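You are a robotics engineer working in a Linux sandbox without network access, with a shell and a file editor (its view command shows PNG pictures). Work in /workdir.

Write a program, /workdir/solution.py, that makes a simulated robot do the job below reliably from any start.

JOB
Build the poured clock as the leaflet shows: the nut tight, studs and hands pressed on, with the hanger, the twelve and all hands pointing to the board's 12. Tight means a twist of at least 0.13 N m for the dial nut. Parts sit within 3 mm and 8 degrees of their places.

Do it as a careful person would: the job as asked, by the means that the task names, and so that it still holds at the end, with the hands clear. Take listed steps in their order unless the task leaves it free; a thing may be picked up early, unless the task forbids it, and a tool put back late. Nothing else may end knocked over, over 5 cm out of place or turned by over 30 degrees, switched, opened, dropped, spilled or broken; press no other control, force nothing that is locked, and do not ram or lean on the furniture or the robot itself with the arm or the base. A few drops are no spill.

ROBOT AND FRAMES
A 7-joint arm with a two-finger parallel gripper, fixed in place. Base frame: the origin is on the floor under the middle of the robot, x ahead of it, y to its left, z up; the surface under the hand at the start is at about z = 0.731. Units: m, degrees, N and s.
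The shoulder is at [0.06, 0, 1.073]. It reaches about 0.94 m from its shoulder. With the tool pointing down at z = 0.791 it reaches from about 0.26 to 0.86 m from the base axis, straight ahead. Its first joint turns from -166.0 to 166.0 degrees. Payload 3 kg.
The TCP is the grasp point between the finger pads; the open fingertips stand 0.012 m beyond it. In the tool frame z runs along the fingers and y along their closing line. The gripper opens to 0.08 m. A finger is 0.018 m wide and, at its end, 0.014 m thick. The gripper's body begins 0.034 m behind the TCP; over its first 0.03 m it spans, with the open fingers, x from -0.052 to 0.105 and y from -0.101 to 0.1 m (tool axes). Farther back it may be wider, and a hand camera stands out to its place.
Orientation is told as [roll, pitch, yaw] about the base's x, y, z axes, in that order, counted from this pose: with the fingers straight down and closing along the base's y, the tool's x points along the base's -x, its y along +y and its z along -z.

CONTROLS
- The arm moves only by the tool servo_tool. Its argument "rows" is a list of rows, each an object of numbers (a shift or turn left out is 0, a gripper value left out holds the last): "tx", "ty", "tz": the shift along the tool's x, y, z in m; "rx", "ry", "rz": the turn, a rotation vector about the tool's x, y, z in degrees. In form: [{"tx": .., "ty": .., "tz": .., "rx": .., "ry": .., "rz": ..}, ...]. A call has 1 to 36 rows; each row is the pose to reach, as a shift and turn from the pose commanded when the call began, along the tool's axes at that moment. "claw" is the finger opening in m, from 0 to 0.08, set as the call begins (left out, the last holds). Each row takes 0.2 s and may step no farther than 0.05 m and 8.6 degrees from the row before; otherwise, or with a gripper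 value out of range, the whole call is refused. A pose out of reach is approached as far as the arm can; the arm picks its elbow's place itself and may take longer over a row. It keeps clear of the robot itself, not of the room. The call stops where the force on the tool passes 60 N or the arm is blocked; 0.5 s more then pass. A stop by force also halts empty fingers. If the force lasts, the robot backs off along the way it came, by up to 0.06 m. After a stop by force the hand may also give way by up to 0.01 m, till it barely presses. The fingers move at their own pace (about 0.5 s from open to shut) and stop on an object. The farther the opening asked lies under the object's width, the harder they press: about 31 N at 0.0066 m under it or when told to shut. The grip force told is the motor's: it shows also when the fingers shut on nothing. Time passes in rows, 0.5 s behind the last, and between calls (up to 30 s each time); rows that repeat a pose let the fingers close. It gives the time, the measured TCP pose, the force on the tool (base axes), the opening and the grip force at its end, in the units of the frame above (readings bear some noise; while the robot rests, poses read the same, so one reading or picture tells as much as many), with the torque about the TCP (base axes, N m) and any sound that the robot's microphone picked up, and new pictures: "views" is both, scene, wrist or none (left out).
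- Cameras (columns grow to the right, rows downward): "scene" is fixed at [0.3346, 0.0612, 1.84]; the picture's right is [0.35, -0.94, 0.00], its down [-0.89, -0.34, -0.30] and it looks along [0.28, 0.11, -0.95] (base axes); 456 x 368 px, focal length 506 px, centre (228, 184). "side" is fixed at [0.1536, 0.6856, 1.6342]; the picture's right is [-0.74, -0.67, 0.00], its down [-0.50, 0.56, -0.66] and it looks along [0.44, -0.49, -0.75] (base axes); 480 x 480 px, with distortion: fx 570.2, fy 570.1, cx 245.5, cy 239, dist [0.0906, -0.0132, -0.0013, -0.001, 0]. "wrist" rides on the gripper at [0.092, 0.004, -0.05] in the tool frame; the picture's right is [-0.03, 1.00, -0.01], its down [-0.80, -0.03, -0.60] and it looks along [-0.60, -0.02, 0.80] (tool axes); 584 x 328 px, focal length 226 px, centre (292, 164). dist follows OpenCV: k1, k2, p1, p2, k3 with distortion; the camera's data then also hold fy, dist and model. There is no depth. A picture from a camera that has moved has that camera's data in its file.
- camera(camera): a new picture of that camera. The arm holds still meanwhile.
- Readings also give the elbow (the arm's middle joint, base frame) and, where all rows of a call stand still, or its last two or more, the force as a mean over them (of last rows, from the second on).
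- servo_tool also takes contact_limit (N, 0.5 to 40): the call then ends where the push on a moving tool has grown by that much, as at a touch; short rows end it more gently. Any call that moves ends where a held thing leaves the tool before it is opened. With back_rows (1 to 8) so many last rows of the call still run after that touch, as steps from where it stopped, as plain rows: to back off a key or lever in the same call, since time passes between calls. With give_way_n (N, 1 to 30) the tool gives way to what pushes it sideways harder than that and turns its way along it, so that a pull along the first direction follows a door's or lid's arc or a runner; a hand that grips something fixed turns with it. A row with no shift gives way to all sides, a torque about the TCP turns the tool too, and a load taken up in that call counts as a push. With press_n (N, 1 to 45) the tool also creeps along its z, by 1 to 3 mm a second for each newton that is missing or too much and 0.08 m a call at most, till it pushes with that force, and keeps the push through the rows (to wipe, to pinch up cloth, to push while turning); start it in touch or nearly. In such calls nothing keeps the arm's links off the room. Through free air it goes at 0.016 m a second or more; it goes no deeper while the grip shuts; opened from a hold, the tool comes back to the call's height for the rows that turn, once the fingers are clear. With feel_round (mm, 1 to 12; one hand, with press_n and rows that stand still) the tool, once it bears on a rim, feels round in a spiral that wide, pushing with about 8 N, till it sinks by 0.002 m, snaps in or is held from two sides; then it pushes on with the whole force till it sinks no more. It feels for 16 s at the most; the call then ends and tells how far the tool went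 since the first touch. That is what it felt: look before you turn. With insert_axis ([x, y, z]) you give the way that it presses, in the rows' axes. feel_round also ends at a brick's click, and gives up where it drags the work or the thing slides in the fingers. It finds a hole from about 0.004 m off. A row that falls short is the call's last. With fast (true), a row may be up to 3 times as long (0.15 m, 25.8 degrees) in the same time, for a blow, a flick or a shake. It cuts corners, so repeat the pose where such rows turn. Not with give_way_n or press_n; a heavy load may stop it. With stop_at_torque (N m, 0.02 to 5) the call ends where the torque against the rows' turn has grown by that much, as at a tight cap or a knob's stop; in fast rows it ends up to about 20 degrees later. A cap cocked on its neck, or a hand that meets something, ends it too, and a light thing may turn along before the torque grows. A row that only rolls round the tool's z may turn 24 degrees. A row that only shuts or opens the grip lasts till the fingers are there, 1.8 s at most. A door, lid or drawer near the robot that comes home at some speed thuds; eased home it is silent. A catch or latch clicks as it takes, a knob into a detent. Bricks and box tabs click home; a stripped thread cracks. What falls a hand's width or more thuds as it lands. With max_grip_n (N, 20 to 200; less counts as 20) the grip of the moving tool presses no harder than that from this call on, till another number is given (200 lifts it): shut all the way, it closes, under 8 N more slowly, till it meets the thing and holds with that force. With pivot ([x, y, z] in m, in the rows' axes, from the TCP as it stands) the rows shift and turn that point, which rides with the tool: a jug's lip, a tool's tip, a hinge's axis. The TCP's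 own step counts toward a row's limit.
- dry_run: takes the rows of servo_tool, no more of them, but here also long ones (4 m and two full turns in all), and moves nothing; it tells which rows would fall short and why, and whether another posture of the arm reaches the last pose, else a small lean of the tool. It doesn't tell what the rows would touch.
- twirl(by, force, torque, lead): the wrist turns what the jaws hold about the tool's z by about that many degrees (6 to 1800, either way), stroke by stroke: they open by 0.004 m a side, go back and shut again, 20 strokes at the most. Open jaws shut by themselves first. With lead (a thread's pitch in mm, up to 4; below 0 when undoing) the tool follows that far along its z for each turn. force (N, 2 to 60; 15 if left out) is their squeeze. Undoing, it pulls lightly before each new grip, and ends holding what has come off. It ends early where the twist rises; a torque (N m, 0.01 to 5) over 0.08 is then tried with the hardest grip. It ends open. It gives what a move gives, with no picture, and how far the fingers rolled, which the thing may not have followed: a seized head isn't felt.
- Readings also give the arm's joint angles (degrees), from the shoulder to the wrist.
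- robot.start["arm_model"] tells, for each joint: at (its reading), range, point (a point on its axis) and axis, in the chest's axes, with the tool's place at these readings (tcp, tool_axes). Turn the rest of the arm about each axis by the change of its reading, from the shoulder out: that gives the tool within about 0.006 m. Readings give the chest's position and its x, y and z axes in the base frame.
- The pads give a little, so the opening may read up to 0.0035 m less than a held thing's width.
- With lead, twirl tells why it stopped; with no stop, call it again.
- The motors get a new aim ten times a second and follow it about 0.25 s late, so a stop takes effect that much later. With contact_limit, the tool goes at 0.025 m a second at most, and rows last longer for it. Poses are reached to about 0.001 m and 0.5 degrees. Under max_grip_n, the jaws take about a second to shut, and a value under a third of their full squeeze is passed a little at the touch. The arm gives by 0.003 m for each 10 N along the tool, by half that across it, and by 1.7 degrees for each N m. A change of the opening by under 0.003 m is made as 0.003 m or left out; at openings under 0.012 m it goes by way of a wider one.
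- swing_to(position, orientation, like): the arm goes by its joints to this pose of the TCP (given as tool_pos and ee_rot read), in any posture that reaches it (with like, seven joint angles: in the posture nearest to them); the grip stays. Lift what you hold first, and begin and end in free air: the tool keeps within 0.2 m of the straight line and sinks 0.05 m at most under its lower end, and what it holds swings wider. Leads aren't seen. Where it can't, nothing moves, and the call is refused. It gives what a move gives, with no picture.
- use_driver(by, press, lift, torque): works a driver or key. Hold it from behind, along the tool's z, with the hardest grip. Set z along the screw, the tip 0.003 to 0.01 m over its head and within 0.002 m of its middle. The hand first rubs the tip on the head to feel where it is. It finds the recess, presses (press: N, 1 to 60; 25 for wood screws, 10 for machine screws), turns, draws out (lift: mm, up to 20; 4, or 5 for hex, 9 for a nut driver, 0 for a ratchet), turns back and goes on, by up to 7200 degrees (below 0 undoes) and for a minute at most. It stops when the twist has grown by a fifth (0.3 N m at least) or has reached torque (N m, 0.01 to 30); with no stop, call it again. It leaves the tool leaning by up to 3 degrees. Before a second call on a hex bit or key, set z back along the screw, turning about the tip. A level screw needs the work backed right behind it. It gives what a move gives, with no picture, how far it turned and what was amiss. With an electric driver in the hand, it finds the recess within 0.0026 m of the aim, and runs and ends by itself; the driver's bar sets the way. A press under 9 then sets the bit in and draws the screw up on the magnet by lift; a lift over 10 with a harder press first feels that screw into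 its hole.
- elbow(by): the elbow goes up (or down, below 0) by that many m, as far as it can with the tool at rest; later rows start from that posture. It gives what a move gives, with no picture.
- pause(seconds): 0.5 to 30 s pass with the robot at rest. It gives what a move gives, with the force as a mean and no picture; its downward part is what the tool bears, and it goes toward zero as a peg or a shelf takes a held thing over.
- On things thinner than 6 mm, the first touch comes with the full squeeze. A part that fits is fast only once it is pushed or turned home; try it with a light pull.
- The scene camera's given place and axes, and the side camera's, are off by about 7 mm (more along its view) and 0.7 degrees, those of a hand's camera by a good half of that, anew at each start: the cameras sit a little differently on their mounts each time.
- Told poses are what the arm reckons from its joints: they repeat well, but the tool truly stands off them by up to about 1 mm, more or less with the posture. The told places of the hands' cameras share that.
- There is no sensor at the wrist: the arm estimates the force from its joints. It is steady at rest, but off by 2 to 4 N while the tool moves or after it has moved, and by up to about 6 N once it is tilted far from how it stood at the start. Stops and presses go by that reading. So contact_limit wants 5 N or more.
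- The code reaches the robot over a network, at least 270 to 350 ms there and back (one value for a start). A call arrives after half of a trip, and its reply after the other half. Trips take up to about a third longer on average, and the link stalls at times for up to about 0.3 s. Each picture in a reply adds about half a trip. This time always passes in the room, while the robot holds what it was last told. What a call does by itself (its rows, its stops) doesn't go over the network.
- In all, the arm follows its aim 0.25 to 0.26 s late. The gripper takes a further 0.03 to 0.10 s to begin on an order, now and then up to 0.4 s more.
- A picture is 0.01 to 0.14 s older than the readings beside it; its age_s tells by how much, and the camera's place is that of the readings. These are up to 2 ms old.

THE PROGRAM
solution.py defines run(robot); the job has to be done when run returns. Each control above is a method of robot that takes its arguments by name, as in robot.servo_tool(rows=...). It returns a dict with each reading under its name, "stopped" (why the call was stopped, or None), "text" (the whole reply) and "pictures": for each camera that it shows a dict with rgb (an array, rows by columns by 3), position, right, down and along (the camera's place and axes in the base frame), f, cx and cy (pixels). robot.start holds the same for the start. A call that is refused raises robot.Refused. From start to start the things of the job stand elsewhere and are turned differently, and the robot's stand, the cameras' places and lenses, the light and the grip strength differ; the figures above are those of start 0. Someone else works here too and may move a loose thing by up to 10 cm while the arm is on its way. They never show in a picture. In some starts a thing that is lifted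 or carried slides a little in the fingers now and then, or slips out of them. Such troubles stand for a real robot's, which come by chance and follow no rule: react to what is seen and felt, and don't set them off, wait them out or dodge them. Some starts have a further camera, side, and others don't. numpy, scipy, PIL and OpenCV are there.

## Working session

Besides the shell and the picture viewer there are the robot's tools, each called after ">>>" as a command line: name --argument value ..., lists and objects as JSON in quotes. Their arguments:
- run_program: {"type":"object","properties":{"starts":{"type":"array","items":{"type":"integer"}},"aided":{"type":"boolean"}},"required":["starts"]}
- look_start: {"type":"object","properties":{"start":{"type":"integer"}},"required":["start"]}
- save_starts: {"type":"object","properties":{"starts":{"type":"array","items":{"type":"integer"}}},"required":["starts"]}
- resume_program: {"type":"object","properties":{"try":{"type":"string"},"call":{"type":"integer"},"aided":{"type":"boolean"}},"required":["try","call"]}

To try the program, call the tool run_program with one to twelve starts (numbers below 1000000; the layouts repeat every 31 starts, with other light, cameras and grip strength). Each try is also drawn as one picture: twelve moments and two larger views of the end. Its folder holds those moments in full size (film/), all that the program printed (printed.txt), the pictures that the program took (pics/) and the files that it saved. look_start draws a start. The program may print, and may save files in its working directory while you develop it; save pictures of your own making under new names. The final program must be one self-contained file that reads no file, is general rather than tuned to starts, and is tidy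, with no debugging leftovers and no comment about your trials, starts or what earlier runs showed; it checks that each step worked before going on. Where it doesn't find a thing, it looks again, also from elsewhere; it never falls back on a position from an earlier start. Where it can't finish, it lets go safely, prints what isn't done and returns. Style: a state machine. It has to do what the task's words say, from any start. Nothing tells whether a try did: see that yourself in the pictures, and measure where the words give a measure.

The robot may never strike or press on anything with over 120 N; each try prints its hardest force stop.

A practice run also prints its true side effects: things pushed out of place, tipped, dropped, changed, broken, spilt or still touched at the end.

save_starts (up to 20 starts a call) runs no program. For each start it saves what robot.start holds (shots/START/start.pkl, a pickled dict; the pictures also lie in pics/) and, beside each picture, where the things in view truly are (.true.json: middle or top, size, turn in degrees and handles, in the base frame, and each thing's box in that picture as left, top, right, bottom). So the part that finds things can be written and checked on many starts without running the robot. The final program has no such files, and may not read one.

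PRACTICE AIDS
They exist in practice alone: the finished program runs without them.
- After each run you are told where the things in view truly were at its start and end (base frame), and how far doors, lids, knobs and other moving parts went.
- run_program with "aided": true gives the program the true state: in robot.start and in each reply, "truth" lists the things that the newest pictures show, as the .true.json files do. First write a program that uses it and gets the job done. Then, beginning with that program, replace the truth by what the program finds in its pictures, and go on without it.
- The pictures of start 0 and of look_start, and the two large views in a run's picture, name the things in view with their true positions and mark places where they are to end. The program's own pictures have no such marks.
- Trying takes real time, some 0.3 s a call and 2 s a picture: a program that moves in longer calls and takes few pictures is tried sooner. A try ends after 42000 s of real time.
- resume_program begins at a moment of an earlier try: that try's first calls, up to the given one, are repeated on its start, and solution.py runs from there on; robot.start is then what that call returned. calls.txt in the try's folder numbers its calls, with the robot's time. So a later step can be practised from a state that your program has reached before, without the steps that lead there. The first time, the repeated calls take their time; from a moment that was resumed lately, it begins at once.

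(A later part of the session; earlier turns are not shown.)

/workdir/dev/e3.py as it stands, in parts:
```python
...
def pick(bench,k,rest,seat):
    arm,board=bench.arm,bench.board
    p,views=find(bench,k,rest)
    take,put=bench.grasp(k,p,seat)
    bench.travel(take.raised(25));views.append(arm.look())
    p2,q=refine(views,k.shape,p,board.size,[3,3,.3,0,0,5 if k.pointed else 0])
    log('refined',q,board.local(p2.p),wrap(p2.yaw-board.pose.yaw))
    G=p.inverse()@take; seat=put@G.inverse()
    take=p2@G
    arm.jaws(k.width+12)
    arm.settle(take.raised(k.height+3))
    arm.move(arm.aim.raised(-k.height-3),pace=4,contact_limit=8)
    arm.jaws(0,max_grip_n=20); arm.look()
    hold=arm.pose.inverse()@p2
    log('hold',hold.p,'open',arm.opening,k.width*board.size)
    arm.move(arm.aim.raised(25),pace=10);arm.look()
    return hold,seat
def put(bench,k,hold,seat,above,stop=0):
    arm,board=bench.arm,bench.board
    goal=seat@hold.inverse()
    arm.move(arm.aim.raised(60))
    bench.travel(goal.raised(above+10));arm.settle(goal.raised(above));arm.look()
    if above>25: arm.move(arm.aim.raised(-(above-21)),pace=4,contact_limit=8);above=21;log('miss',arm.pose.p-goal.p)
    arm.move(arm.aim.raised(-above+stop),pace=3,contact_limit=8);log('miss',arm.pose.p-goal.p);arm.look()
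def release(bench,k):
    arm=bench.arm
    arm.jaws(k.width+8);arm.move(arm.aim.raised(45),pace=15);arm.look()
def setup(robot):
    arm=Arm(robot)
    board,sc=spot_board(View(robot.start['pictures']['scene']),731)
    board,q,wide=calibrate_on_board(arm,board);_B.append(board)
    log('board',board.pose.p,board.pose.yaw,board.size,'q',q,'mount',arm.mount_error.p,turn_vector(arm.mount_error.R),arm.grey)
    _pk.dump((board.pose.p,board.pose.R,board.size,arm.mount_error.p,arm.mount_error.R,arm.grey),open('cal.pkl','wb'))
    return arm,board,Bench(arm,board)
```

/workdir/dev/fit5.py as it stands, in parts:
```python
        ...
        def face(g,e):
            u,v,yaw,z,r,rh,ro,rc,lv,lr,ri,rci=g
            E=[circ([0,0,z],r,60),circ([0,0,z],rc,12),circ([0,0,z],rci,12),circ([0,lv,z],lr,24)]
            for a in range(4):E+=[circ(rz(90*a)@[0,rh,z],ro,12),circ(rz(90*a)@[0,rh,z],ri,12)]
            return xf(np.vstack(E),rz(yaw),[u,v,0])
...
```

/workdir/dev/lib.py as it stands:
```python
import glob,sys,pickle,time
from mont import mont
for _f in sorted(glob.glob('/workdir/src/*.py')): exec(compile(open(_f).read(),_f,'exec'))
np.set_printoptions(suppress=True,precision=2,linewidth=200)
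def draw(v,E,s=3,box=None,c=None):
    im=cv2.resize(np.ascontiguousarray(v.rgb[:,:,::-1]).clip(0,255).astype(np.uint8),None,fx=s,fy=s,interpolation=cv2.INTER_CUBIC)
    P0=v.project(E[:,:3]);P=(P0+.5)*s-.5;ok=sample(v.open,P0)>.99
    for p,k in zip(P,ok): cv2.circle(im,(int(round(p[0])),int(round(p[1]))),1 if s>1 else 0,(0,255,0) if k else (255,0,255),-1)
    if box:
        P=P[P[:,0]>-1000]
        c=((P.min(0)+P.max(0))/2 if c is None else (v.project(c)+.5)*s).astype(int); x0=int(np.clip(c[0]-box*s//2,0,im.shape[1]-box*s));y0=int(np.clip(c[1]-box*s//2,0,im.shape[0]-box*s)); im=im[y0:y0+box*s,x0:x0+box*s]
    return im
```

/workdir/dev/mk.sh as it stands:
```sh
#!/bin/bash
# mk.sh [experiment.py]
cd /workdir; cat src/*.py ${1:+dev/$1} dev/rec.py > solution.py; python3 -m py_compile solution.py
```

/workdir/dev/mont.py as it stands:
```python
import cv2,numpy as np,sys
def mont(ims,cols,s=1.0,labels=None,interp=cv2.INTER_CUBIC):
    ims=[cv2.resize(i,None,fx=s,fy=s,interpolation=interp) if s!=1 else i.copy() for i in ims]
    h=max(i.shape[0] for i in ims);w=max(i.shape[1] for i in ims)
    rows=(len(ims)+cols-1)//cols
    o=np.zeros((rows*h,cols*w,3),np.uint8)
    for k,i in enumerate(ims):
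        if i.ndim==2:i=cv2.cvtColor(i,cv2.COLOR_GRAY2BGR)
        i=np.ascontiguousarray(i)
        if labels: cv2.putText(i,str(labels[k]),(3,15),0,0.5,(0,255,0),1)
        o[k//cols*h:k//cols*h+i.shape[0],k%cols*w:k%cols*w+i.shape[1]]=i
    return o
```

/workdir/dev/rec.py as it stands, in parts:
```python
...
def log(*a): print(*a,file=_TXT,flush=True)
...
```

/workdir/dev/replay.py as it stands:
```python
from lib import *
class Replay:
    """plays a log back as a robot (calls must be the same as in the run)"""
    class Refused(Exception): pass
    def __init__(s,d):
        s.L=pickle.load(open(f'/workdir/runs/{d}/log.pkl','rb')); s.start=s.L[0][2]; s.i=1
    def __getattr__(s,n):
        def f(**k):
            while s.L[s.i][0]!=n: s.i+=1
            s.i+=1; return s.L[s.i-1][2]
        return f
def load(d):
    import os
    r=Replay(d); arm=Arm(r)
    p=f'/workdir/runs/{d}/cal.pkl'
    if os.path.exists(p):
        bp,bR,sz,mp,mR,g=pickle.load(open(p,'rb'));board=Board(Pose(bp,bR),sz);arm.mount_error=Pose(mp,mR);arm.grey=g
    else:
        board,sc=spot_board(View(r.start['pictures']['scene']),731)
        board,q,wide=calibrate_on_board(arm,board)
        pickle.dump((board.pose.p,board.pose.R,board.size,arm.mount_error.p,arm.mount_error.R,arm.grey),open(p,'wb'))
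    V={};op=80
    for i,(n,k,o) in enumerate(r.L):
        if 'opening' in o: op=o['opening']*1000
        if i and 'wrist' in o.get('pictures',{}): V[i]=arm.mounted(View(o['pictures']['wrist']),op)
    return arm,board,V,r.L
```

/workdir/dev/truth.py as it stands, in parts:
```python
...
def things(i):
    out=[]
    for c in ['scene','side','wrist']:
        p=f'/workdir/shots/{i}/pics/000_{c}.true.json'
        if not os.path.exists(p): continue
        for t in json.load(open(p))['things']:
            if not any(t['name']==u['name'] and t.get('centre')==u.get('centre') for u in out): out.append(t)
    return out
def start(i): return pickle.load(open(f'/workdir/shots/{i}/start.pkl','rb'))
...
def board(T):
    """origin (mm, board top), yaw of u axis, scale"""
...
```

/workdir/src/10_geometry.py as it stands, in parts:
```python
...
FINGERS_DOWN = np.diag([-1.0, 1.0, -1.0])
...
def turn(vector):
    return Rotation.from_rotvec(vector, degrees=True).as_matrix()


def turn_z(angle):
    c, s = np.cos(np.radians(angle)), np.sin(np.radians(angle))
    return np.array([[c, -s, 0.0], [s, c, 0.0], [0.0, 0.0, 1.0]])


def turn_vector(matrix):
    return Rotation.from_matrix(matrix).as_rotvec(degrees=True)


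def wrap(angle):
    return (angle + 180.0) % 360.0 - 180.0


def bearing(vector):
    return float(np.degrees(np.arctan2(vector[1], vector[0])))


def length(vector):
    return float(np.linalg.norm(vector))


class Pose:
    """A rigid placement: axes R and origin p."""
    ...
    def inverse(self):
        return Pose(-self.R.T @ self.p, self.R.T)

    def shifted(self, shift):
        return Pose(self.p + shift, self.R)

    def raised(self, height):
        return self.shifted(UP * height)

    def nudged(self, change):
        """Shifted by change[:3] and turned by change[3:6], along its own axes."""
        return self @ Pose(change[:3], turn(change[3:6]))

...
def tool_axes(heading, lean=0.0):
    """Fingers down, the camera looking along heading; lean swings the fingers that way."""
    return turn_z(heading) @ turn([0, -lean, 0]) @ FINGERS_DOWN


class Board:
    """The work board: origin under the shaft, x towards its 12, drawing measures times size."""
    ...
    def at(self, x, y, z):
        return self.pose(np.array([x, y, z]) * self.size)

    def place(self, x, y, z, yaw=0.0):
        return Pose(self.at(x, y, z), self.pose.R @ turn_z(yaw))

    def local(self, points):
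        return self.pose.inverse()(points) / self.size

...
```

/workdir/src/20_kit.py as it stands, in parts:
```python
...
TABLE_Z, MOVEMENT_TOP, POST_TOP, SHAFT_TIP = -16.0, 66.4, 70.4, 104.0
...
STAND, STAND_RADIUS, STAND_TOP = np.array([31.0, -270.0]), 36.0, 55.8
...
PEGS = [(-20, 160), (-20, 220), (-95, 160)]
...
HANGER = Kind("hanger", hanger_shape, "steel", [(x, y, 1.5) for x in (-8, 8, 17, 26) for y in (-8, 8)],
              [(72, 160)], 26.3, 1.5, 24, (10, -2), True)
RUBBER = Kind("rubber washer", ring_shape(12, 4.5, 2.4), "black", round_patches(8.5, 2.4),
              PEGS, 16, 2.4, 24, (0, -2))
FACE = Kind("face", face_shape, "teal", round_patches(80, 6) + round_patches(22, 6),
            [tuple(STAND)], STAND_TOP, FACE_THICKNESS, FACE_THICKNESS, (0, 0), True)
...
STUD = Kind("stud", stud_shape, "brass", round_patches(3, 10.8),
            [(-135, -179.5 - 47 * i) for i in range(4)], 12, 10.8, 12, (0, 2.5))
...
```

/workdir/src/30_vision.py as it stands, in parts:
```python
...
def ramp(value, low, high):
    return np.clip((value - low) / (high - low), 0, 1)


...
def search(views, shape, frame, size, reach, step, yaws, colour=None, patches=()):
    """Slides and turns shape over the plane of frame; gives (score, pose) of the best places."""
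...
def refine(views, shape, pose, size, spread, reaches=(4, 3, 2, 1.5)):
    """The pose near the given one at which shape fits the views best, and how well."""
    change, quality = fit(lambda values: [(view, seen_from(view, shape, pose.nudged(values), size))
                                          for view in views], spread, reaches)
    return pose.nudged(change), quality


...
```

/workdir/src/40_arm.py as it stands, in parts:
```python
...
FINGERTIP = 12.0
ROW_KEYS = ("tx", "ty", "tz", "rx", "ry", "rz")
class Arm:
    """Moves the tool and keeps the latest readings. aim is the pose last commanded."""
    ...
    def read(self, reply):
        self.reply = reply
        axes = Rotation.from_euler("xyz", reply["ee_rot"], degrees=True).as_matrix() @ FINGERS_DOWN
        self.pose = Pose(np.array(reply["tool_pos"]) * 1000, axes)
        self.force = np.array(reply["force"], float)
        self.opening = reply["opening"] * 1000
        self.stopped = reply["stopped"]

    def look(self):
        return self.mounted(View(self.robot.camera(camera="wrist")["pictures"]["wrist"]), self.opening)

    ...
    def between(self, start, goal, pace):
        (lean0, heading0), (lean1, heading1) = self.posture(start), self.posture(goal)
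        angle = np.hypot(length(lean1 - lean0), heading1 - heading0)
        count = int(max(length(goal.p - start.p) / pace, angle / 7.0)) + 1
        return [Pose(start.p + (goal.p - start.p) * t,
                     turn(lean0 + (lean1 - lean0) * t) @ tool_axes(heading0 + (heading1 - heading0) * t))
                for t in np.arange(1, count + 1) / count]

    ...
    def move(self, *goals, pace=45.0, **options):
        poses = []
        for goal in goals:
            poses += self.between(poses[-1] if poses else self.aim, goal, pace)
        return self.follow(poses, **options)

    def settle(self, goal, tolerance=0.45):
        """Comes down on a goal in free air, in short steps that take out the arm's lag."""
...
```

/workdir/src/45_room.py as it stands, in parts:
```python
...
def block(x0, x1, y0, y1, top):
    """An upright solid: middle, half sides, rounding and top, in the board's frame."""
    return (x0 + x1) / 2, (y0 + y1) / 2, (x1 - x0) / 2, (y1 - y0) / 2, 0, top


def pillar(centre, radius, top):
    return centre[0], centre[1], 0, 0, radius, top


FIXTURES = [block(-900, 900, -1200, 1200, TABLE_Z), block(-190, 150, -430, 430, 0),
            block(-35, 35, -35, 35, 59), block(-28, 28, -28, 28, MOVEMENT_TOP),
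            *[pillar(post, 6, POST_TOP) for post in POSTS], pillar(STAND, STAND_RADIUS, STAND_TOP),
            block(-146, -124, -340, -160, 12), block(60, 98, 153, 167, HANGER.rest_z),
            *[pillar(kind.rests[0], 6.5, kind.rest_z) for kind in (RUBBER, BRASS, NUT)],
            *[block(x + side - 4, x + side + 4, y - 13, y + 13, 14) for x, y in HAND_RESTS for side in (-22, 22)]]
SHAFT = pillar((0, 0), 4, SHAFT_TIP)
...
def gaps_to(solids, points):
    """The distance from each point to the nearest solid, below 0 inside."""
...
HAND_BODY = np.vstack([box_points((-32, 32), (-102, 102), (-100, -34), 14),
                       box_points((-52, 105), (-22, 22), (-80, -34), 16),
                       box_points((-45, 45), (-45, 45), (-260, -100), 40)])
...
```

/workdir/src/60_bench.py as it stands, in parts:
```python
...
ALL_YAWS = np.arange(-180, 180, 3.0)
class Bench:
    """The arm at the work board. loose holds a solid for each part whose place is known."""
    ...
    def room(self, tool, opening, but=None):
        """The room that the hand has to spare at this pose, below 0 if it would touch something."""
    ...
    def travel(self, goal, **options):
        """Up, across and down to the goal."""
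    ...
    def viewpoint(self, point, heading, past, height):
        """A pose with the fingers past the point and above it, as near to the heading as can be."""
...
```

View /workdir/runs/008_start3/film.png

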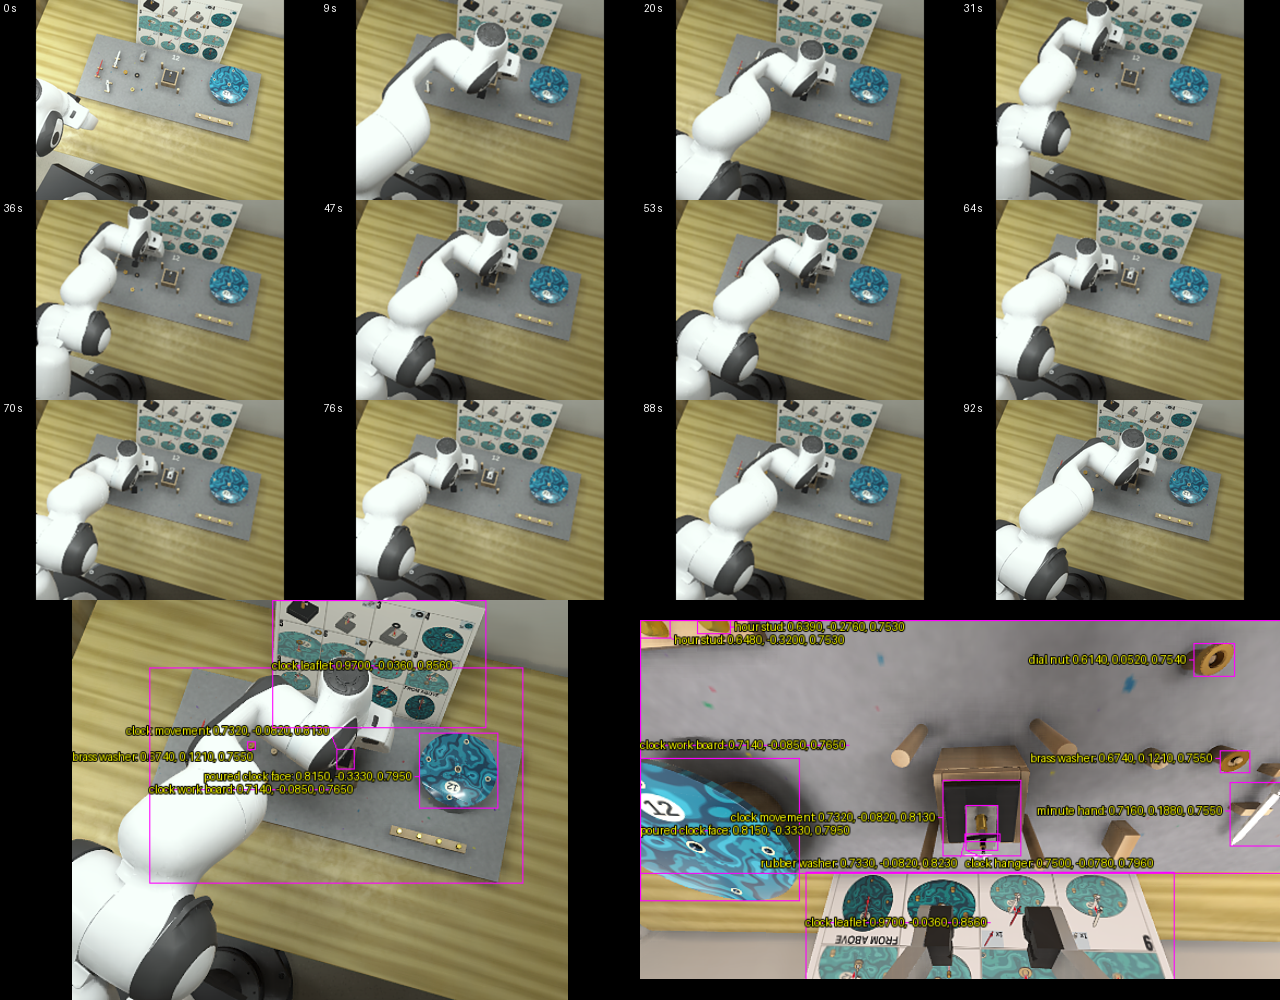

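```bash
cd /workdir && cat > dev/show.py <<'E'
import sys,pickle,cv2,numpy as np
from mont import mont
# show.py run calls... [crop=x0,y0,x1,y1] [s=2] [cols=4]
a=sys.argv[1:];o=dict(x.split('=') for x in a if '=' in x);a=[x for x in a if '=' not in x]
ims=[];lab=[]
for x in a:
    if not x.isdigit(): L=pickle.load(open(f'/workdir/runs/{x}/log.pkl','rb'));continue
    for c,p in L[int(x)][2]['pictures'].items():
        im=np.asarray(p['rgb'])[:,:,::-1]
        if 'crop' in o: x0,y0,x1,y1=map(int,o['crop'].split(','));im=im[y0:y1,x0:x1]
        ims.append(im);lab.append(x)
cv2.imwrite('/workdir/v/a.png',mont(ims,int(o.get('cols',4)),float(o.get('s',1)),lab))
E
cd dev; python3 show.py 008_start3 21 23 29 32 46 48 54 57 crop=245,200,385,328 s=2.5
```

```text
(no output)
```

View /workdir/v/a.png

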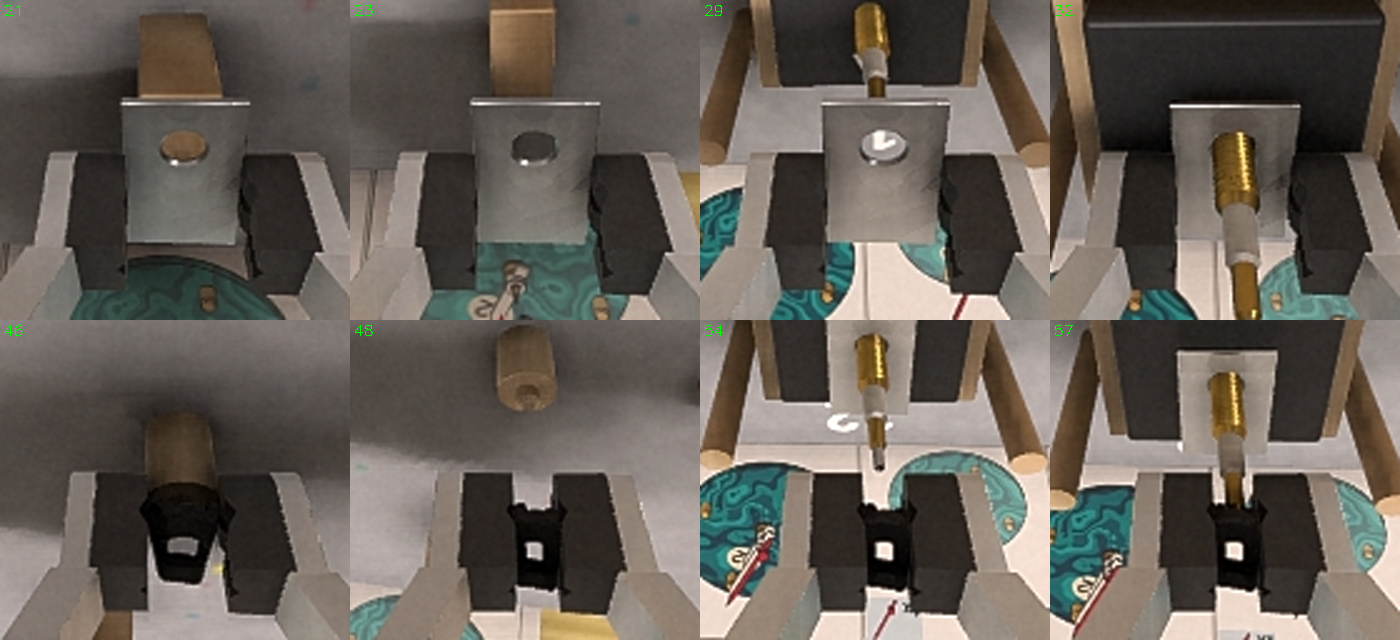

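```bash
cd /workdir && cat > src/38_linkage.py <<'E'


# ---------------------------------------------------------------- the arm's joints

class Linkage:
    """The arm's joints as the robot describes them."""

    def __init__(self, start):
        model = start["arm_model"]
        chest = Pose(np.array(start["chest position"]) * 1000, np.transpose(start["chest axes"]))
        self.home = np.array(model["at"], float)
        self.low, self.high = np.transpose(model["range"])
        self.points = chest(np.array(model["point"]) * 1000)
        self.axes = np.array(model["axis"]) @ chest.R.T
        axes = Rotation.from_euler("xyz", start["ee_rot"], degrees=True).as_matrix() @ FINGERS_DOWN
        self.tool = Pose(np.array(start["tool_pos"]) * 1000, axes)

    def unfold(self, angles):
        """The tool's pose and the joints' points and axes at these angles."""
        link, points, axes = Pose(), [], []
        for point, axis, turned in zip(self.points, self.axes, turn(self.axes * (angles - self.home)[:, None])):
            points.append(link(point))
            axes.append(link.R @ axis)
            link = link @ Pose(point - turned @ point, turned)
        return link @ self.tool, np.array(points), np.array(axes)

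    def leeway(self, angles):
        return np.minimum(angles - self.low, self.high - angles).min()

    def solve(self, goal, angles):
        """Joint angles near the given ones that put the tool at the goal, or None."""
        for count in range(40):
            tool, points, axes = self.unfold(angles)
            miss = np.r_[(goal.p - tool.p) / 5, turn_vector(goal.R @ tool.R.T)]
            if length(miss) < 0.1 and count > 4:
                return angles
            slopes = np.r_[np.radians(np.cross(axes, tool.p - points)).T / 5, axes.T]
            ease = 4 * (ramp(self.low - angles, -35, 0) - ramp(angles - self.high, -35, 0)) * (count < 20)
            step = ease + slopes.T @ np.linalg.solve(slopes @ slopes.T + 0.003 * np.eye(6), miss - slopes @ ease)
            angles = np.clip(angles + step * min(1, 25 / np.abs(step).max()), self.low, self.high)
        return None
E
cat > src/70_face.py <<'E'


# ---------------------------------------------------------------- the face

BITE = 21.0


def tipped_face(face, heading, tilt, pivot):
    """The face tipped about a line that lies pivot beyond its middle, seen along the heading."""
    hinge = Pose(face.p + turn_z(heading)[:, 0] * pivot, turn_z(heading))
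    return hinge.nudged([0, 0, 0, 0, tilt, 0]) @ hinge.inverse() @ face


def under_rim(face, radius, heading, pitch, opening, side):
    """The tool, pitched down along the heading, with its lower finger under the face's rim."""
    inward = np.cross(turn_z(heading)[:, 1], face.R[:, 2])
    frame = Pose(face.p - inward * radius, turn_z(heading) @ turn([0, pitch, 0]))
    return frame @ Pose([BITE - FINGERTIP, 0, opening / 2], tool_axes(0, 90) @ turn_z(90 * side))
E
cat > dev/t6.py <<'E'
from replay import *
import truth
class R: pass
rng=np.random.default_rng(0)
for i in (7,3,17,12):
    r=R(); r.start=truth.start(i); arm=Arm(r); K=Linkage(r.start); T=truth.things(i); o,yaw,s=truth.board(T); b=Board(Pose(o,turn_z(yaw+90)),s)
    bench=Bench(arm,b); bench.loose={'s':[pillar(x,6,23) for x in STUD.rests]+[pillar(x,12,19) for x in PEGS[1:]]+[block(-160,95,255,375,23)]}
    print('layout',i,'shoulder',b.local(arm.shoulder))
    for what,hs in (('pick',range(-80,91,10)),('place',(-90,-70,-25,0,25,70,90))):
      for h in hs:
        out=[]
        for side in (1,-1):
            H=b.pose.yaw+h
            t=under_rim(b.place(*STAND,STAND_TOP-2),90*s,H,32,80,side) if what=='pick' else under_rim(b.place(0,0,POST_TOP),90*s,H,22,80,side)
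            Q=[K.solve(t,np.array([bearing(t.p),20,0,100,q5,50,q7])) for q5 in (-110,0,110) for q7 in (-140,50)]
            Q=sorted([q for q in Q if q is not None],key=lambda q:-K.leeway(q))
            body=b.local(t(HAND_BODY)); g=gaps_to(FIXTURES+[SHAFT]+bench.loose['s'],body).min()
            out.append('gap %3.0f '%g+(' lee %2.0f %s'%(K.leeway(Q[0]),Q[0].round().astype(int)) if Q else ' none'))
        if 'none' not in out[0] or 'none' not in out[1]: print(what,h,*out)
E
cd dev && OMP_NUM_THREADS=1 python3 t6.py | cut -c1-140 | head -80
```

```text
layout 7 shoulder [-659.05  165.43  349.04]
pick -80 gap  12  lee 53 [ -18   46    5   96  -94   49 -138] gap  12  lee 53 [-18  46   5  96 -94  48  42]
pick -70 gap  12  lee 56 [ -20   43    4  100 -106   40 -134] gap  12  lee 56 [ -20   43    3  100 -106   40   46]
pick -60 gap  12  lee 49 [   7   47  -32   99 -115   16 -115] gap  12  lee 49 [   5   46  -29   99 -115   18   64]
pick -50 gap  12  lee 26 [ -25   41    3  102 -138   26 -120] gap  12  lee 26 [ -24   41    2  102 -138   26   60]
pick -40 gap   8  lee  6 [ -30   41    6  101 -158   22 -111] gap   8  lee 10 [ -46   43   23  103 -154   26   55]
pick -30 gap   6  lee  0 [  1  45 -26 101 164  22 -58] gap   6  lee  1 [  25   59  -51  104  157   29 -208]
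pick -20 gap   4  lee 17 [-12  42 -14 103 147  26 -58] gap   4  lee 12 [-35  42  11 100 152  19 102]
pick -10 gap  -2  lee 35 [-37  42  11 101 129  23 -63] gap  -2  lee  7 [ -81   77   66  112   22  -26 -183]
pick 0 gap   1  lee 53 [-35  42   6 101 111  32 -51] gap   1  lee 22 [ -82   73   52  107  -43  -11 -124]
pick 10 gap   0  lee 55 [-34  44   1  98  98  41 -45] gap   0  lee 21 [ -87   78   61  106  -18    3 -159]
pick 20 gap   4  lee 52 [-34  47  -2  93  88  51 -41] gap   4  lee 24 [ -85   75   61  100    0   17 -179]
pick 30 gap   4  lee 48 [-39  51   1  85  75  58 -38] gap   4  lee 19 [ -80   72   57   90    9   33 -190]
pick 40 gap  12  lee 41 [-40  58   1  74  66  68 -36] gap  12  lee 13 [ -73   72   51   78   13   49 -196]
pick 50 gap  12  lee 33 [-41  66   1  58  57  78 -33] gap  12  lee 10 [ -65   76   46   61   13   66 -199]
place -90 gap   8  lee 57 [   9   42    8  102  -75   80 -126] gap   8  lee 57 [  9  42   7 102 -75  80  54]
place -70 gap   8  lee 55 [   7   33    6  119  -94   66 -121] gap   8  lee 55 [ 27  34 -15 119 -87  57  59]
place -25 gap  19  lee  3 [  16   24  -17  135 -161   45  -91] gap  19  lee  3 [  16   24  -17  135 -161   45   89]
place 0 gap  19  lee  9 [-19  23   7 135 155  47 -83] gap  19  lee  9 [-18  23   6 135 155  47  97]
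place 25 gap  19  lee 48 [-60  36  41 126 107  37 -74] gap  19  lee 15 [ -91   84   58  126  -77   -8 -117]
place 70 gap  19  lee 52 [-25  47  -3  93  66  84 -52] gap  19  lee  0 [ -71   66   55   97   18   60 -209]
place 90 gap  19  lee 37 [-25  62  -2  65  53 102 -48] gap  19  lee  0 [ -57   75   52   69    7   88 -209]
layout 3 shoulder [-672.97  219.48  348.03]
pick -80 gap  13  lee 44 [ -19   55    6   81  -93   46 -145] gap  13  lee 44 [-19  55   5  81 -93  46  35]
pick -70 gap  13  lee 47 [ -21   52    4   86 -104   37 -142] gap  13  lee 47 [ -21   52    4   86 -104   36   38]
pick -60 gap  13  lee 46 [ -23   50    3   88 -118   27 -136] gap  13  lee 47 [ -22   50    2   88 -117   27   44]
pick -50 gap  13  lee 29 [ -26   50    3   87 -135   20 -127] gap  13  lee 29 [ -25   50    2   86 -135   19   54]
pick -40 gap  11  lee  7 [ -32   51    8   84 -157   14 -117] gap  11  lee 12 [ -44   54   23   86 -152   18   47]
pick -30 gap   8  lee 11 [ -5  53 -21  86 153  17 -50] gap   8  lee  7 [ -65   66   46   84 -157   14   22]
pick -20 gap   4  lee 28 [-15  51 -10  88 136  22 -48] gap   4  lee  8 [-37  52  16  83 138  12 111]
pick -10 gap  -1  lee 48 [-35  51  12  86 114  21 -49] gap  -1  lee 18 [ -71   76   62   95   31  -15 -190]
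pick 0 gap   3  lee 47 [-33  52   4  86 100  32 -40] gap   3  lee 18 [ -77   81   58   93  -29    0 -142]
pick 10 gap   2  lee 45 [-31  54  -1  82  90  43 -35] gap   2  lee 18 [ -77   81   61   88   -9   13 -168]
pick 20 gap   4  lee 40 [-37  59   4  74  75  51 -31] gap   4  lee 20 [ -73   79   58   79    3   29 -181]
pick 30 gap   4  lee 33 [-39  66   4  61  65  62 -27] gap   4  lee 19 [ -66   80   53   64    8   46 -188]
pick 40 gap  13  lee 16 [-41  83   8  30  52  77 -19] gap  13  lee 13 [ -47   84   27   32   32   73 -196]
place -90 gap  10  lee 52 [   7   47    8   95  -79   78 -129] gap  10  lee 52 [  7  47   7  95 -79  77  51]
place -70 gap   9  lee 62 [   4   37    6  112  -99   63 -123] gap   9  lee 62 [  5  37   5 112 -99  63  57]
place 0 gap  20  lee 16 [-20  29   7 126 148  44 -79] gap  20  lee 16 [-20  29   7 126 148  44 101]
place 25 gap  20  lee 56 [-22  34   1 118 108  55 -61] gap  20  lee 10 [ -89   89   65  122  -40    0 -153]
place 70 gap  20  lee 42 [-27  57   0  75  62  88 -46] gap  20  lee  1 [ -60   71   49   78   19   70 -208]
layout 17 shoulder [-693.81  304.17  339.24]
pick -80 gap  13  lee 31 [   0   68    9   57  -88   44 -161] gap  13  lee 30 [  0  69   8  57 -88  44  19]
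pick -70 gap  13  lee 35 [  -3   64    7   64  -97   33 -158] gap  13  lee 34 [ -3  65   7  64 -96  32  22]
pick -60 gap  13  lee 36 [  -5   63    5   66 -106   21 -155] gap  13  lee 36 [  -3   63    2   65 -105   20   26]
pick -50 gap  13  lee 35 [  -6   64    2   62 -118    9 -149] gap  13  lee 34 [  -5   65    0   62 -117    9   32]
pick -40 gap  12  lee 28 [ 13  71 -17  53 135  -1 -25] gap  12  lee 24 [  -7   69    0   50 -140   -4   49]
pick -30 gap   8  lee 34 [  6  65  -9  61 124   9 -29] gap   8  lee 17 [-16  75  34  43 133 -11 102]
pick -20 gap   5  lee 36 [  2  63  -7  65 111  19 -26] gap   5  lee 23 [ -32   76   49   74   26  -10 -170]
pick -10 gap  -0  lee 35 [ -8  64   4  65  92  24 -23] gap  -0  lee 24 [ -33   74   46   70   38    4 -185]
pick 0 gap   3  lee 32 [ -7  67  -3  60  86  38 -20] gap   3  lee 20 [ -30   73   38   64   41   20 -189]
pick 10 gap   3  lee 25 [ -9  74  -6  48  79  51 -16] gap   3  lee 21 [ -27   77   33   52   38   37 -188]
place -90 gap  10  lee 48 [  24   51    8   87  -84   74 -135] gap  10  lee 48 [ 25  51   7  87 -83  74  45]
place -70 gap  10  lee 58 [  21   41    6  105 -104   58 -127] gap  10  lee 58 [  21   41    5  105 -104   58   53]
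place 0 gap  21  lee 29 [ -2  36   8 113 135  40 -70] gap  21  lee 10 [ -2  36   8 113 136  40 109]
place 25 gap  21  lee 57 [ -2  42   0 103  99  56 -52] gap  21  lee 14 [ -61   85   69  110   -7   11 -180]
layout 12 shoulder [-722.92  -90.31  335.04]
pick -80 gap  14  lee 44 [  39   55    9   80  -77   67 -142] gap  14  lee 45 [ 39  54   8  80 -77  66  38]
pick -70 gap  14  lee 50 [  37   49    8   90  -86   57 -140] gap  14  lee 50 [ 37  49   7  90 -86  57  40]
pick -60 gap  14  lee 54 [  35   45    7   97  -96   49 -137] gap  14  lee 54 [ 35  45   6  97 -96  48  43]
pick -50 gap  14  lee 56 [  33   43    5  101 -108   40 -133] gap  14  lee 56 [  34   43    5  101 -108   40   47]
pick -40 gap  12  lee 46 [  61   47  -31   99 -118   17 -113] gap  12  lee 46 [  58   46  -27  100 -118   18   65]
pick -30 gap   9  lee 24 [  28   41    4  103 -140   26 -120] gap   9  lee 24 [  21   41   12  104 -140   29   56]
pick -20 gap   5  lee  4 [  23   41    8  102 -160   22 -110] gap   5  lee  8 [   5   44   26  104 -156   26   53]
pick -10 gap   0  lee  1 [ 52  43 -23 102 163  23 -60] gap   0  lee  2 [  80   59  -51  106  156   32 -207]
pick 0 gap   4  lee 18 [ 40  41 -12 103 146  27 -59] gap   4  lee 14 [ 18  42  12 101 150  19 103]
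pick 10 gap   4  lee 37 [ 16  42  12 102 127  24 -62] gap   4  lee  9 [ -28   78   67  112   24  -24 -188]
pick 20 gap   5  lee 55 [ 18  42   7 101 109  32 -51] gap   5  lee 24 [ -29   74   54  108  -34   -9 -135]
pick 30 gap   5  lee 55 [ 19  44   2  98  96  42 -45] gap   5  lee 22 [ -32   77   61  106  -11    5 -166]
pick 40 gap  14  lee 52 [ 19  47  -1  93  86  51 -41] gap  14  lee 25 [ -30   74   60   99    5   20 -183]
pick 50 gap  14  lee 47 [ 14  52   2  84  72  58 -38] gap  14  lee 17 [ -24   71   55   89   12   35 -192]
pick 60 gap  14  lee 40 [ 13  59   2  72  64  68 -36] gap  14  lee 13 [ -18   72   50   75   14   52 -196]
pick 70 gap  14  lee 30 [ 12  69   3  54  55  80 -32] gap  14  lee 10 [  -9   77   45   57   13   69 -199]
place -70 gap  11  lee 44 [  64   55    9   79  -76   84 -135] gap  11  lee 44 [ 65  55   8  79 -75  83  45]
place -25 gap  21  lee 46 [  84   38  -25  114 -118   37 -110] gap  21  lee 45 [  82   37  -23  114 -119   38   70]
place 25 gap  21  lee 17 [ 36  32  10 118 147  40 -78] gap  21  lee 17 [ 36  32   9 118 147  40 102]
place 70 gap  21  lee 54 [ 34  45  -2  96  84  68 -49] gap  21  lee  7 [ -16   72   62  101   19   34 -202]
place 90 gap  21  lee 40 [ 29  59   3  71  63  84 -41] gap  21  lee  3 [   0   72   49   74   21   67 -206]
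```

```bash
cd /workdir && mv src/38_linkage.py dev/linkage.py && cat dev/e3.py > dev/e3a.py; cat >> dev/e3a.py <<'E'
def face(bench):
    arm,board=bench.arm,bench.board;s=board.size
    pt=board.at(*STAND,62);views=[]
    for h,past,z in ((-30,-90,110),(-80,-80,90)):
        bench.travel(bench.viewpoint(pt,board.pose.yaw+h,past,z),claw=.08);views.append(arm.look())
    k=FACE
    f=search(views,k.shape,board.place(*STAND,k.rest_z),s,40,2,ALL_YAWS,k.colour,k.patches)
    p,q=refine(views,k.shape,f[0][1],s,[3,3,.5,0,0,5]);log('face',f[0][0],q,board.local(p.p),wrap(p.yaw-board.pose.yaw))
    H=board.pose.yaw-70;R=90*s
    t0=under_rim(p.raised(-2),R,H,30,80,-1);back=-turn_z(H)[:,0]*35
    arm.move(arm.aim.raised(40),t0.shifted(back).raised(90),t0.shifted(back).raised(15),pace=30)
    arm.move(t0.shifted(back),t0,pace=5,contact_limit=10);arm.look()
    for tilt,pitch,o in ((3,28,72),(7,26,54),(11,24,38),(15,22,24),(19,20,11)):
        f=tipped_face(p,H,tilt,STAND_RADIUS*s);t=under_rim(f,R,H,pitch,o,-1);log('room',bench.room(t,o))
        arm.move(t,claw=o/1000)
    f=tipped_face(p,H,20,STAND_RADIUS*s);t=under_rim(f,R,H,20,6*s,-1)
    arm.move(t,claw=0,max_grip_n=200);arm.look()
    hold=t.inverse()@f
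    arm.move(t.raised(90),pace=15);arm.look();arm.robot.camera(camera='scene')
    H2=board.pose.yaw-90;seat=board.place(0,0,POST_TOP)
    def lay(tilt):
        f=tipped_face(seat,H2,tilt,0);return f.raised(58*s*np.tan(np.radians(tilt)))
    t=under_rim(lay(19).raised(1),R,H2,19,6*s,-1);log('room',bench.room(t,6))
    arm.move(t.raised(70),t.raised(25),pace=20);arm.settle(t.raised(20));arm.look();arm.robot.camera(camera='scene')
    arm.move(t,pace=4,contact_limit=8);arm.look()
    for tilt,pitch,o in ((17.5,19.5,11),(14,22,24),(10,25,38),(6,28,54),(2,31,72),(-1,33,80)):
        t=under_rim(lay(tilt),R,H2,pitch,o,-1);log('room',bench.room(t,o))
        arm.move(t,claw=o/1000)
    arm.look()
    t=t.shifted(-turn_z(H2)[:,0]*35);arm.move(t,pace=8);arm.move(t.raised(80))
    bench.travel(board.tool(30,0,170));arm.look()
def run(robot):
    arm,board,bench=setup(robot)
    bench.loose={'n':[pillar(x,11,19) for x in PEGS[1:]]}
    for k,z in ((HANGER,66.4),(RUBBER,68)):
        hold,seat=pick(bench,k,k.rests[0],board.place(0,0,z))
        put(bench,k,hold,seat,40,2.5);release(bench,k)
    face(bench)
E
sed -i 's/arm.jaws(0,max_grip_n=20); arm.look()/arm.jaws(k.width*board.size-2 if k is RUBBER else 0,max_grip_n=20); arm.look()/' dev/e3.py dev/e3a.py
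dev/mk.sh e3a.py
```

```text
(no output)
```

>>> run_program --starts '[3]' --aided true

```text
start 3: the program ran to its end; ended at 142 s after 97 calls; force stops 1, the hardest at 63 N; side effects: none; picture: runs/009_start3/film.png
truly, at the start (base frame, m): clock hanger middle [0.788, 0.085, 0.757], turned -79.0 degrees; rubber washer middle [0.685, 0.065, 0.756], turned -79.0 degrees; poured clock face middle [0.815, -0.333, 0.795], turned 96.0 degrees; brass washer middle [0.676, 0.121, 0.755], turned -107.0 degrees; dial nut middle [0.615, 0.052, 0.754], turned -90.0 degrees; hour stud middle [0.64, -0.276, 0.753], turned -173.0 degrees; hour stud middle [0.648, -0.32, 0.753], turned 51.0 degrees; hour stud middle [0.657, -0.364, 0.753], turned -103.0 degrees; hour stud middle [0.666, -0.408, 0.753], turned -113.0 degrees; hour hand middle [0.578, 0.162, 0.755], turned 122.0 degrees; minute hand middle [0.718, 0.188, 0.755], turned -79.0 degrees; second hand middle [0.641, 0.241, 0.757], turned -79.0 degrees
truly, at the end (base frame, m): clock hanger middle [0.751, -0.078, 0.796], turned -79.0 degrees; rubber washer middle [0.733, -0.082, 0.805], turned -96.0 degrees; poured clock face middle [0.872, -0.453, 0.742], turned 102.0 degrees; brass washer middle [0.675, 0.122, 0.755], turned -107.0 degrees; dial nut middle [0.614, 0.053, 0.754], turned -90.0 degrees; hour stud middle [0.639, -0.275, 0.753], turned -173.0 degrees; hour stud middle [0.648, -0.319, 0.753], turned 51.0 degrees; hour stud middle [0.656, -0.364, 0.753], turned -103.0 degrees; hour stud middle [0.665, -0.408, 0.753], turned -113.0 degrees; hour hand middle [0.578, 0.163, 0.755], turned 122.0 degrees; minute hand middle [0.717, 0.188, 0.755], turned -79.0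 degrees; second hand middle [0.641, 0.242, 0.757], turned -79.0 degrees; clock movement middle [0.733, -0.082, 0.813], turned -79.0 degrees; clock work board middle [0.714, -0.085, 0.765], turned -79.0 degrees; clock leaflet middle [0.97, -0.036, 0.856], turned -79.0 degrees
```

```bash
cd /workdir && cat > dev/lg.sh <<'E'
#!/bin/bash
# lg.sh run from to
awk -v a=$2 -v b=${3:-99999} '/^  #/{n=substr($1,2)+0} n>=a&&n<=b' /workdir/runs/$1/log.txt | grep -v ' camera ' | sed -e "s/{'mean force[^}]*}//; s/'//g; s/ servo / /; s/rows: /r/; s/contact_limit: /cl/; s/  */ /g; s/\[ /[/g; s/clock //; s/ washer//; s/the force on the tool changed by as much as was asked.*/touch/" | cut -c1-${4:-170}
E
chmod +x dev/lg.sh; dev/lg.sh 009_start3 44 80; cd dev;  python3 show.py 009_start3 46 57 60 62 64 67 74 76 cols=3 s=0.9
```

```text
 #44 69s {r2, cl8} [-19.8 161.1 26.4] [0. 0.1 15. ] F [0.4, 0.0, 2.6] o 36.4 0.0 
 #45 70s {r1, claw: 0.0209, max_grip_n: 20} [-19.8 161.2 26.7] [0. 0.1 15. ] F [0.3, 0.0, 2.6] o 18.7 1.4 
 T rubber [-20.2 161.1 20.3] yaw -3 tilt 3 z [15. 24.5]
hold [0.4 -0.48 10.47] open 18.700000000000003 22.89846860931936
 #47 72s {r3} [-19.9 160.9 52.1] [-0.1 0. 15. ] F [1.6, -0.9, 0.3] o 19.4 1.1 
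 T rubber [-20.2 161.1 47.5] yaw -4 tilt 4 z [42.3 51.7]
 #49 74s {r2} [-20. 160.3 115.7] [-0.1 0. 15. ] F [0.2, -0.6, -0.8] o 19.4 1.2 
 T rubber [-20.4 160. 110.4] yaw -4 tilt 4 z [106.2 115.7]
 #50 77s {r6} [-0.1 0.3 131.4] [0.2 0. 0.2] F [-0.4, -0.5, 2.0] o 19.4 1.8 
 T rubber [-0.2 0.2 126.1] yaw -19 tilt 4 z [120.9 130.3]
 #51 79s {r1} [0.1 0.5 125. ] [0.2 0. 0.2] F [-0.4, -1.4, 1.0] o 19.4 1.8 
 T rubber [-0.2 0.2 119.9] yaw -19 tilt 4 z [115.7 124. ]
 #52 80s {r1} [-0.1 0.4 122.7] [0.2 0. 0.2] F [-0.6, -1.5, 1.2] o 19.4 1.7 
 T rubber [-0.2 0.2 117.8] yaw -19 tilt 4 z [112.5 122. ]
 #53 81s {r1} [-0.1 0.5 121.5] [0.2 0. 0.2] F [-0.6, -1.6, 1.5] o 19.4 1.3 
 T rubber [-0.2 0.2 116.7] yaw -19 tilt 4 z [111.5 120.9]
 #55 83s {r5, cl8} [0.2 0.3 101.4] [0.2 0. 0.2] F [-0.4, 0.1, 1.3] o 19.4 1.3 
 T rubber [-0.2 0.2 96.8] yaw -19 tilt 4 z [91.6 101. ]
miss [-0.16 -0.18 21.4 ]
 #56 86s {r7, cl8} [0.4 0.5 82.1] [0.2 0. 0.2] F [0.5, -0.1, 2.7] o 19.4 2.3 
 T rubber [-0.2 0.2 81.1] yaw -17 tilt 2 z [76.9 86.3]
miss [-0.06 0.02 3. ]
 T rubber [-0.2 0.2 81.1] yaw -17 tilt 3 z [76.9 86.3]
 #58 88s {r1, claw: 0.032} [0.2 0.4 81.9] [0.2 0. 0.2] F [0.7, 0.1, 1.2] o 32.4 0.0 
 T rubber [-0.2 0.2 68.5] yaw -17 tilt 0 z [67.5 69.5]
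 T movement [-0.2 0.2 76.9] yaw 0 tilt 0 z [49.6 103.1]
 #59 89s {r4} [0.1 0.5 129. ] [0.2 0. 0.2] F [0.8, 1.4, 0.7] o 32.4 0.1 
 #61 92s {r7, claw: 0.08} [-51.8 -223. 177.4] [-0.1 -0.1 -30.2] F [0.4, 0.1, 0.7] o 79.9 0.0 
 #63 95s {r8, claw: 0.08} [16.3 -187.7 156.5] [-0.2 0. -80.1] F [1.0, -0.8, 1.3] o 79.9 0.0 
face 1.0635085105895996 0.9818840579710145 [33.94 -274.68 55.31] 175.20566289434942
 #65 102s {r21} [0.8 -182.8 127.1] [-60. -0.1 20.1] F [1.2, -1.5, 1.3] o 79.9 0.1 
 #66 103s {r1} [0.7 -183. 115.2] [-59.7 0. 20. ] F [0.1, -1.5, 0.9] o 79.9 0.1 stopped in row 1: the force on the tool passed its limit at 63 N (the readings are from aft
 T hanger [19.1 0.7 59.1] yaw 0 tilt 0 z [49.6 67.5]
 T poured face [33. -274.2 58. ] yaw 175 tilt 0 z [54.9 60.1]
 T brass [-19.1 221.7 16.1] yaw -28 tilt 0 z [15. 17.1]
 T dial nut [-95.7 162.9 15. ] yaw -11 tilt 0 z [11.9 18.2]
 T hour stud [-135.5 -179.6 14. ] yaw -94 tilt 0 z [6.7 22.4]
 T hour hand [-110.8 283.3 16.1] yaw -159 tilt 0 z [14. 19.2]
 T minute hand [37.3 281.2 16.1] yaw 0 tilt 0 z [14. 19.2]
 T second hand [-30.2 352. 18.2] yaw 0 tilt 0 z [14. 22.4]
 T work board [-20.4 0.9 26.6] yaw 0 tilt 0 z [-16.4 69.5]
 #67 104s {r14, cl10} [1.1 -183.5 113.6] [-59. -0.2 19.9] F [-0.3, -2.4, 1.7] o 79.9 0.0 stopped in row 3: touch
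room 8.131102774666823
 #69 107s {r1, claw: 0.072} [11.6 -214.4 90.5] [-62.9 0.2 20.1] F [-0.3, -1.8, -0.7] o 72.0 0.0 {stops so far: 1, the hardest at 63 N}
 T poured face [68.7 -409.3 2.5] yaw -179 tilt 0 z [-0.7 5.6]
room 6.502944665199614
 #70 108s {r1, claw: 0.054} [10.7 -210.4 92.4] [-65. 0.4 20.2] F [1.8, -3.0, -1.1] o 55.4 0.0 {stops so far: 1, the hardest at 63 N}
room 5.540923957299428
 #71 109s {r1, claw: 0.038} [9.8 -208.6 94.8] [-67. 0. 20.2] F [1.5, -3.6, -1.9] o 45.0 0.1 {stops so far: 1, the hardest at 63 N}
room 5.279354960983927
 #72 110s {r1, claw: 0.024} [9.3 -207.4 96.4] [-69. 0.2 20.2] F [1.4, -3.0, -0.6] o 29.9 0.2 {stops so far: 1, the hardest at 63 N}
room 5.25411950102783
 #73 112s {r1, claw: 0.011} [9.2 -207.3 98.3] [-70.8 0.3 20.2] F [1.8, -4.0, -0.6] o 11.9 0.0 {stops so far: 1, the hardest at 63 N}
 #74 113s {r1, claw: 0, max_grip_n: 200} [8.7 -207.3 98.8] [-70.8 0.3 20.1] F [2.3, -3.6, -0.5] o 0.0 50.8 {stops so far: 1, the hardest at 63 N}
 #76 116s {r7} [8.7 -205.7 192.3] [-70.7 0.3 20.1] F [0.6, -2.0, -1.2] o 0.0 50.8 {stops so far: 1, the hardest at 63 N}
room 12.921994029587442
 #79 121s {r17} [-1. 76. 142.5] [-71.9 0. 0.1] F [1.6, -2.3, -0.6] o 0.0 50.7 {stops so far: 1, the hardest at 63 N}
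 #80 122s {r1} [-1.2 75.7 141.1] [-71.9 0.1 0.1] F [1.0, -1.9, 0.3] o 0.0 50.5 {stops so far: 1, the hardest at 63 N}
```

View /workdir/v/a.png

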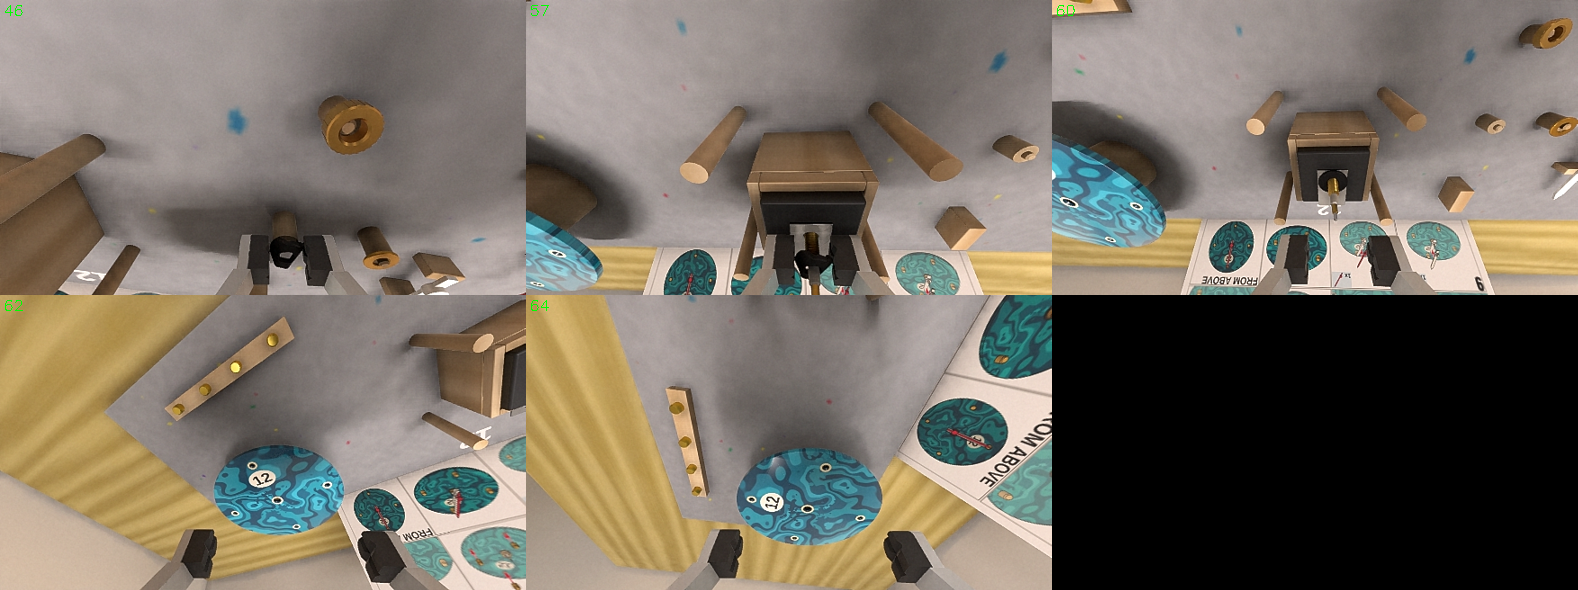

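```bash
cd /workdir && python3 - <<'E'
p='/workdir/dev/e3a.py'; s=open(p).read()
s=s.replace("H=board.pose.yaw-70","H=board.pose.yaw-53")
s=s.replace("back=-turn_z(H)[:,0]*35","back=-t0.R[:,2]*30;log('room',bench.room(t0.shifted(back),80))")
s=s.replace("    arm.move(arm.aim.raised(40),t0","""    P=arm.between(arm.aim,t0.shifted(back).raised(90),45)[::2]+[t0]
    steps=[arm.aim.inverse()@q for q in P]
    o=arm.robot.dry_run(rows=[dict(zip(ROW_KEYS, map(float, [*step.p / 1000, *turn_vector(step.R)]))) for step in steps]);log({k:v for k,v in o.items() if k!='truth'})
    o=arm.robot.dry_run(rows=[dict(tx=-.1),dict(ty=.4)]);log({k:v for k,v in o.items() if k!='truth'})
    assert arm.move(arm.aim.raised(40),t0""")
s=s.replace("    arm.move(t0.shifted(back),t0,pace=5","    assert arm.move(t0.shifted(back),t0,pace=5")
open(p,'w').write(s)
E
sed -i 's/else 0,max_grip_n=20); arm.look()/else 0); arm.look()/' dev/e3.py dev/e3a.py
dev/mk.sh e3a.py
```

```text
(no output)
```

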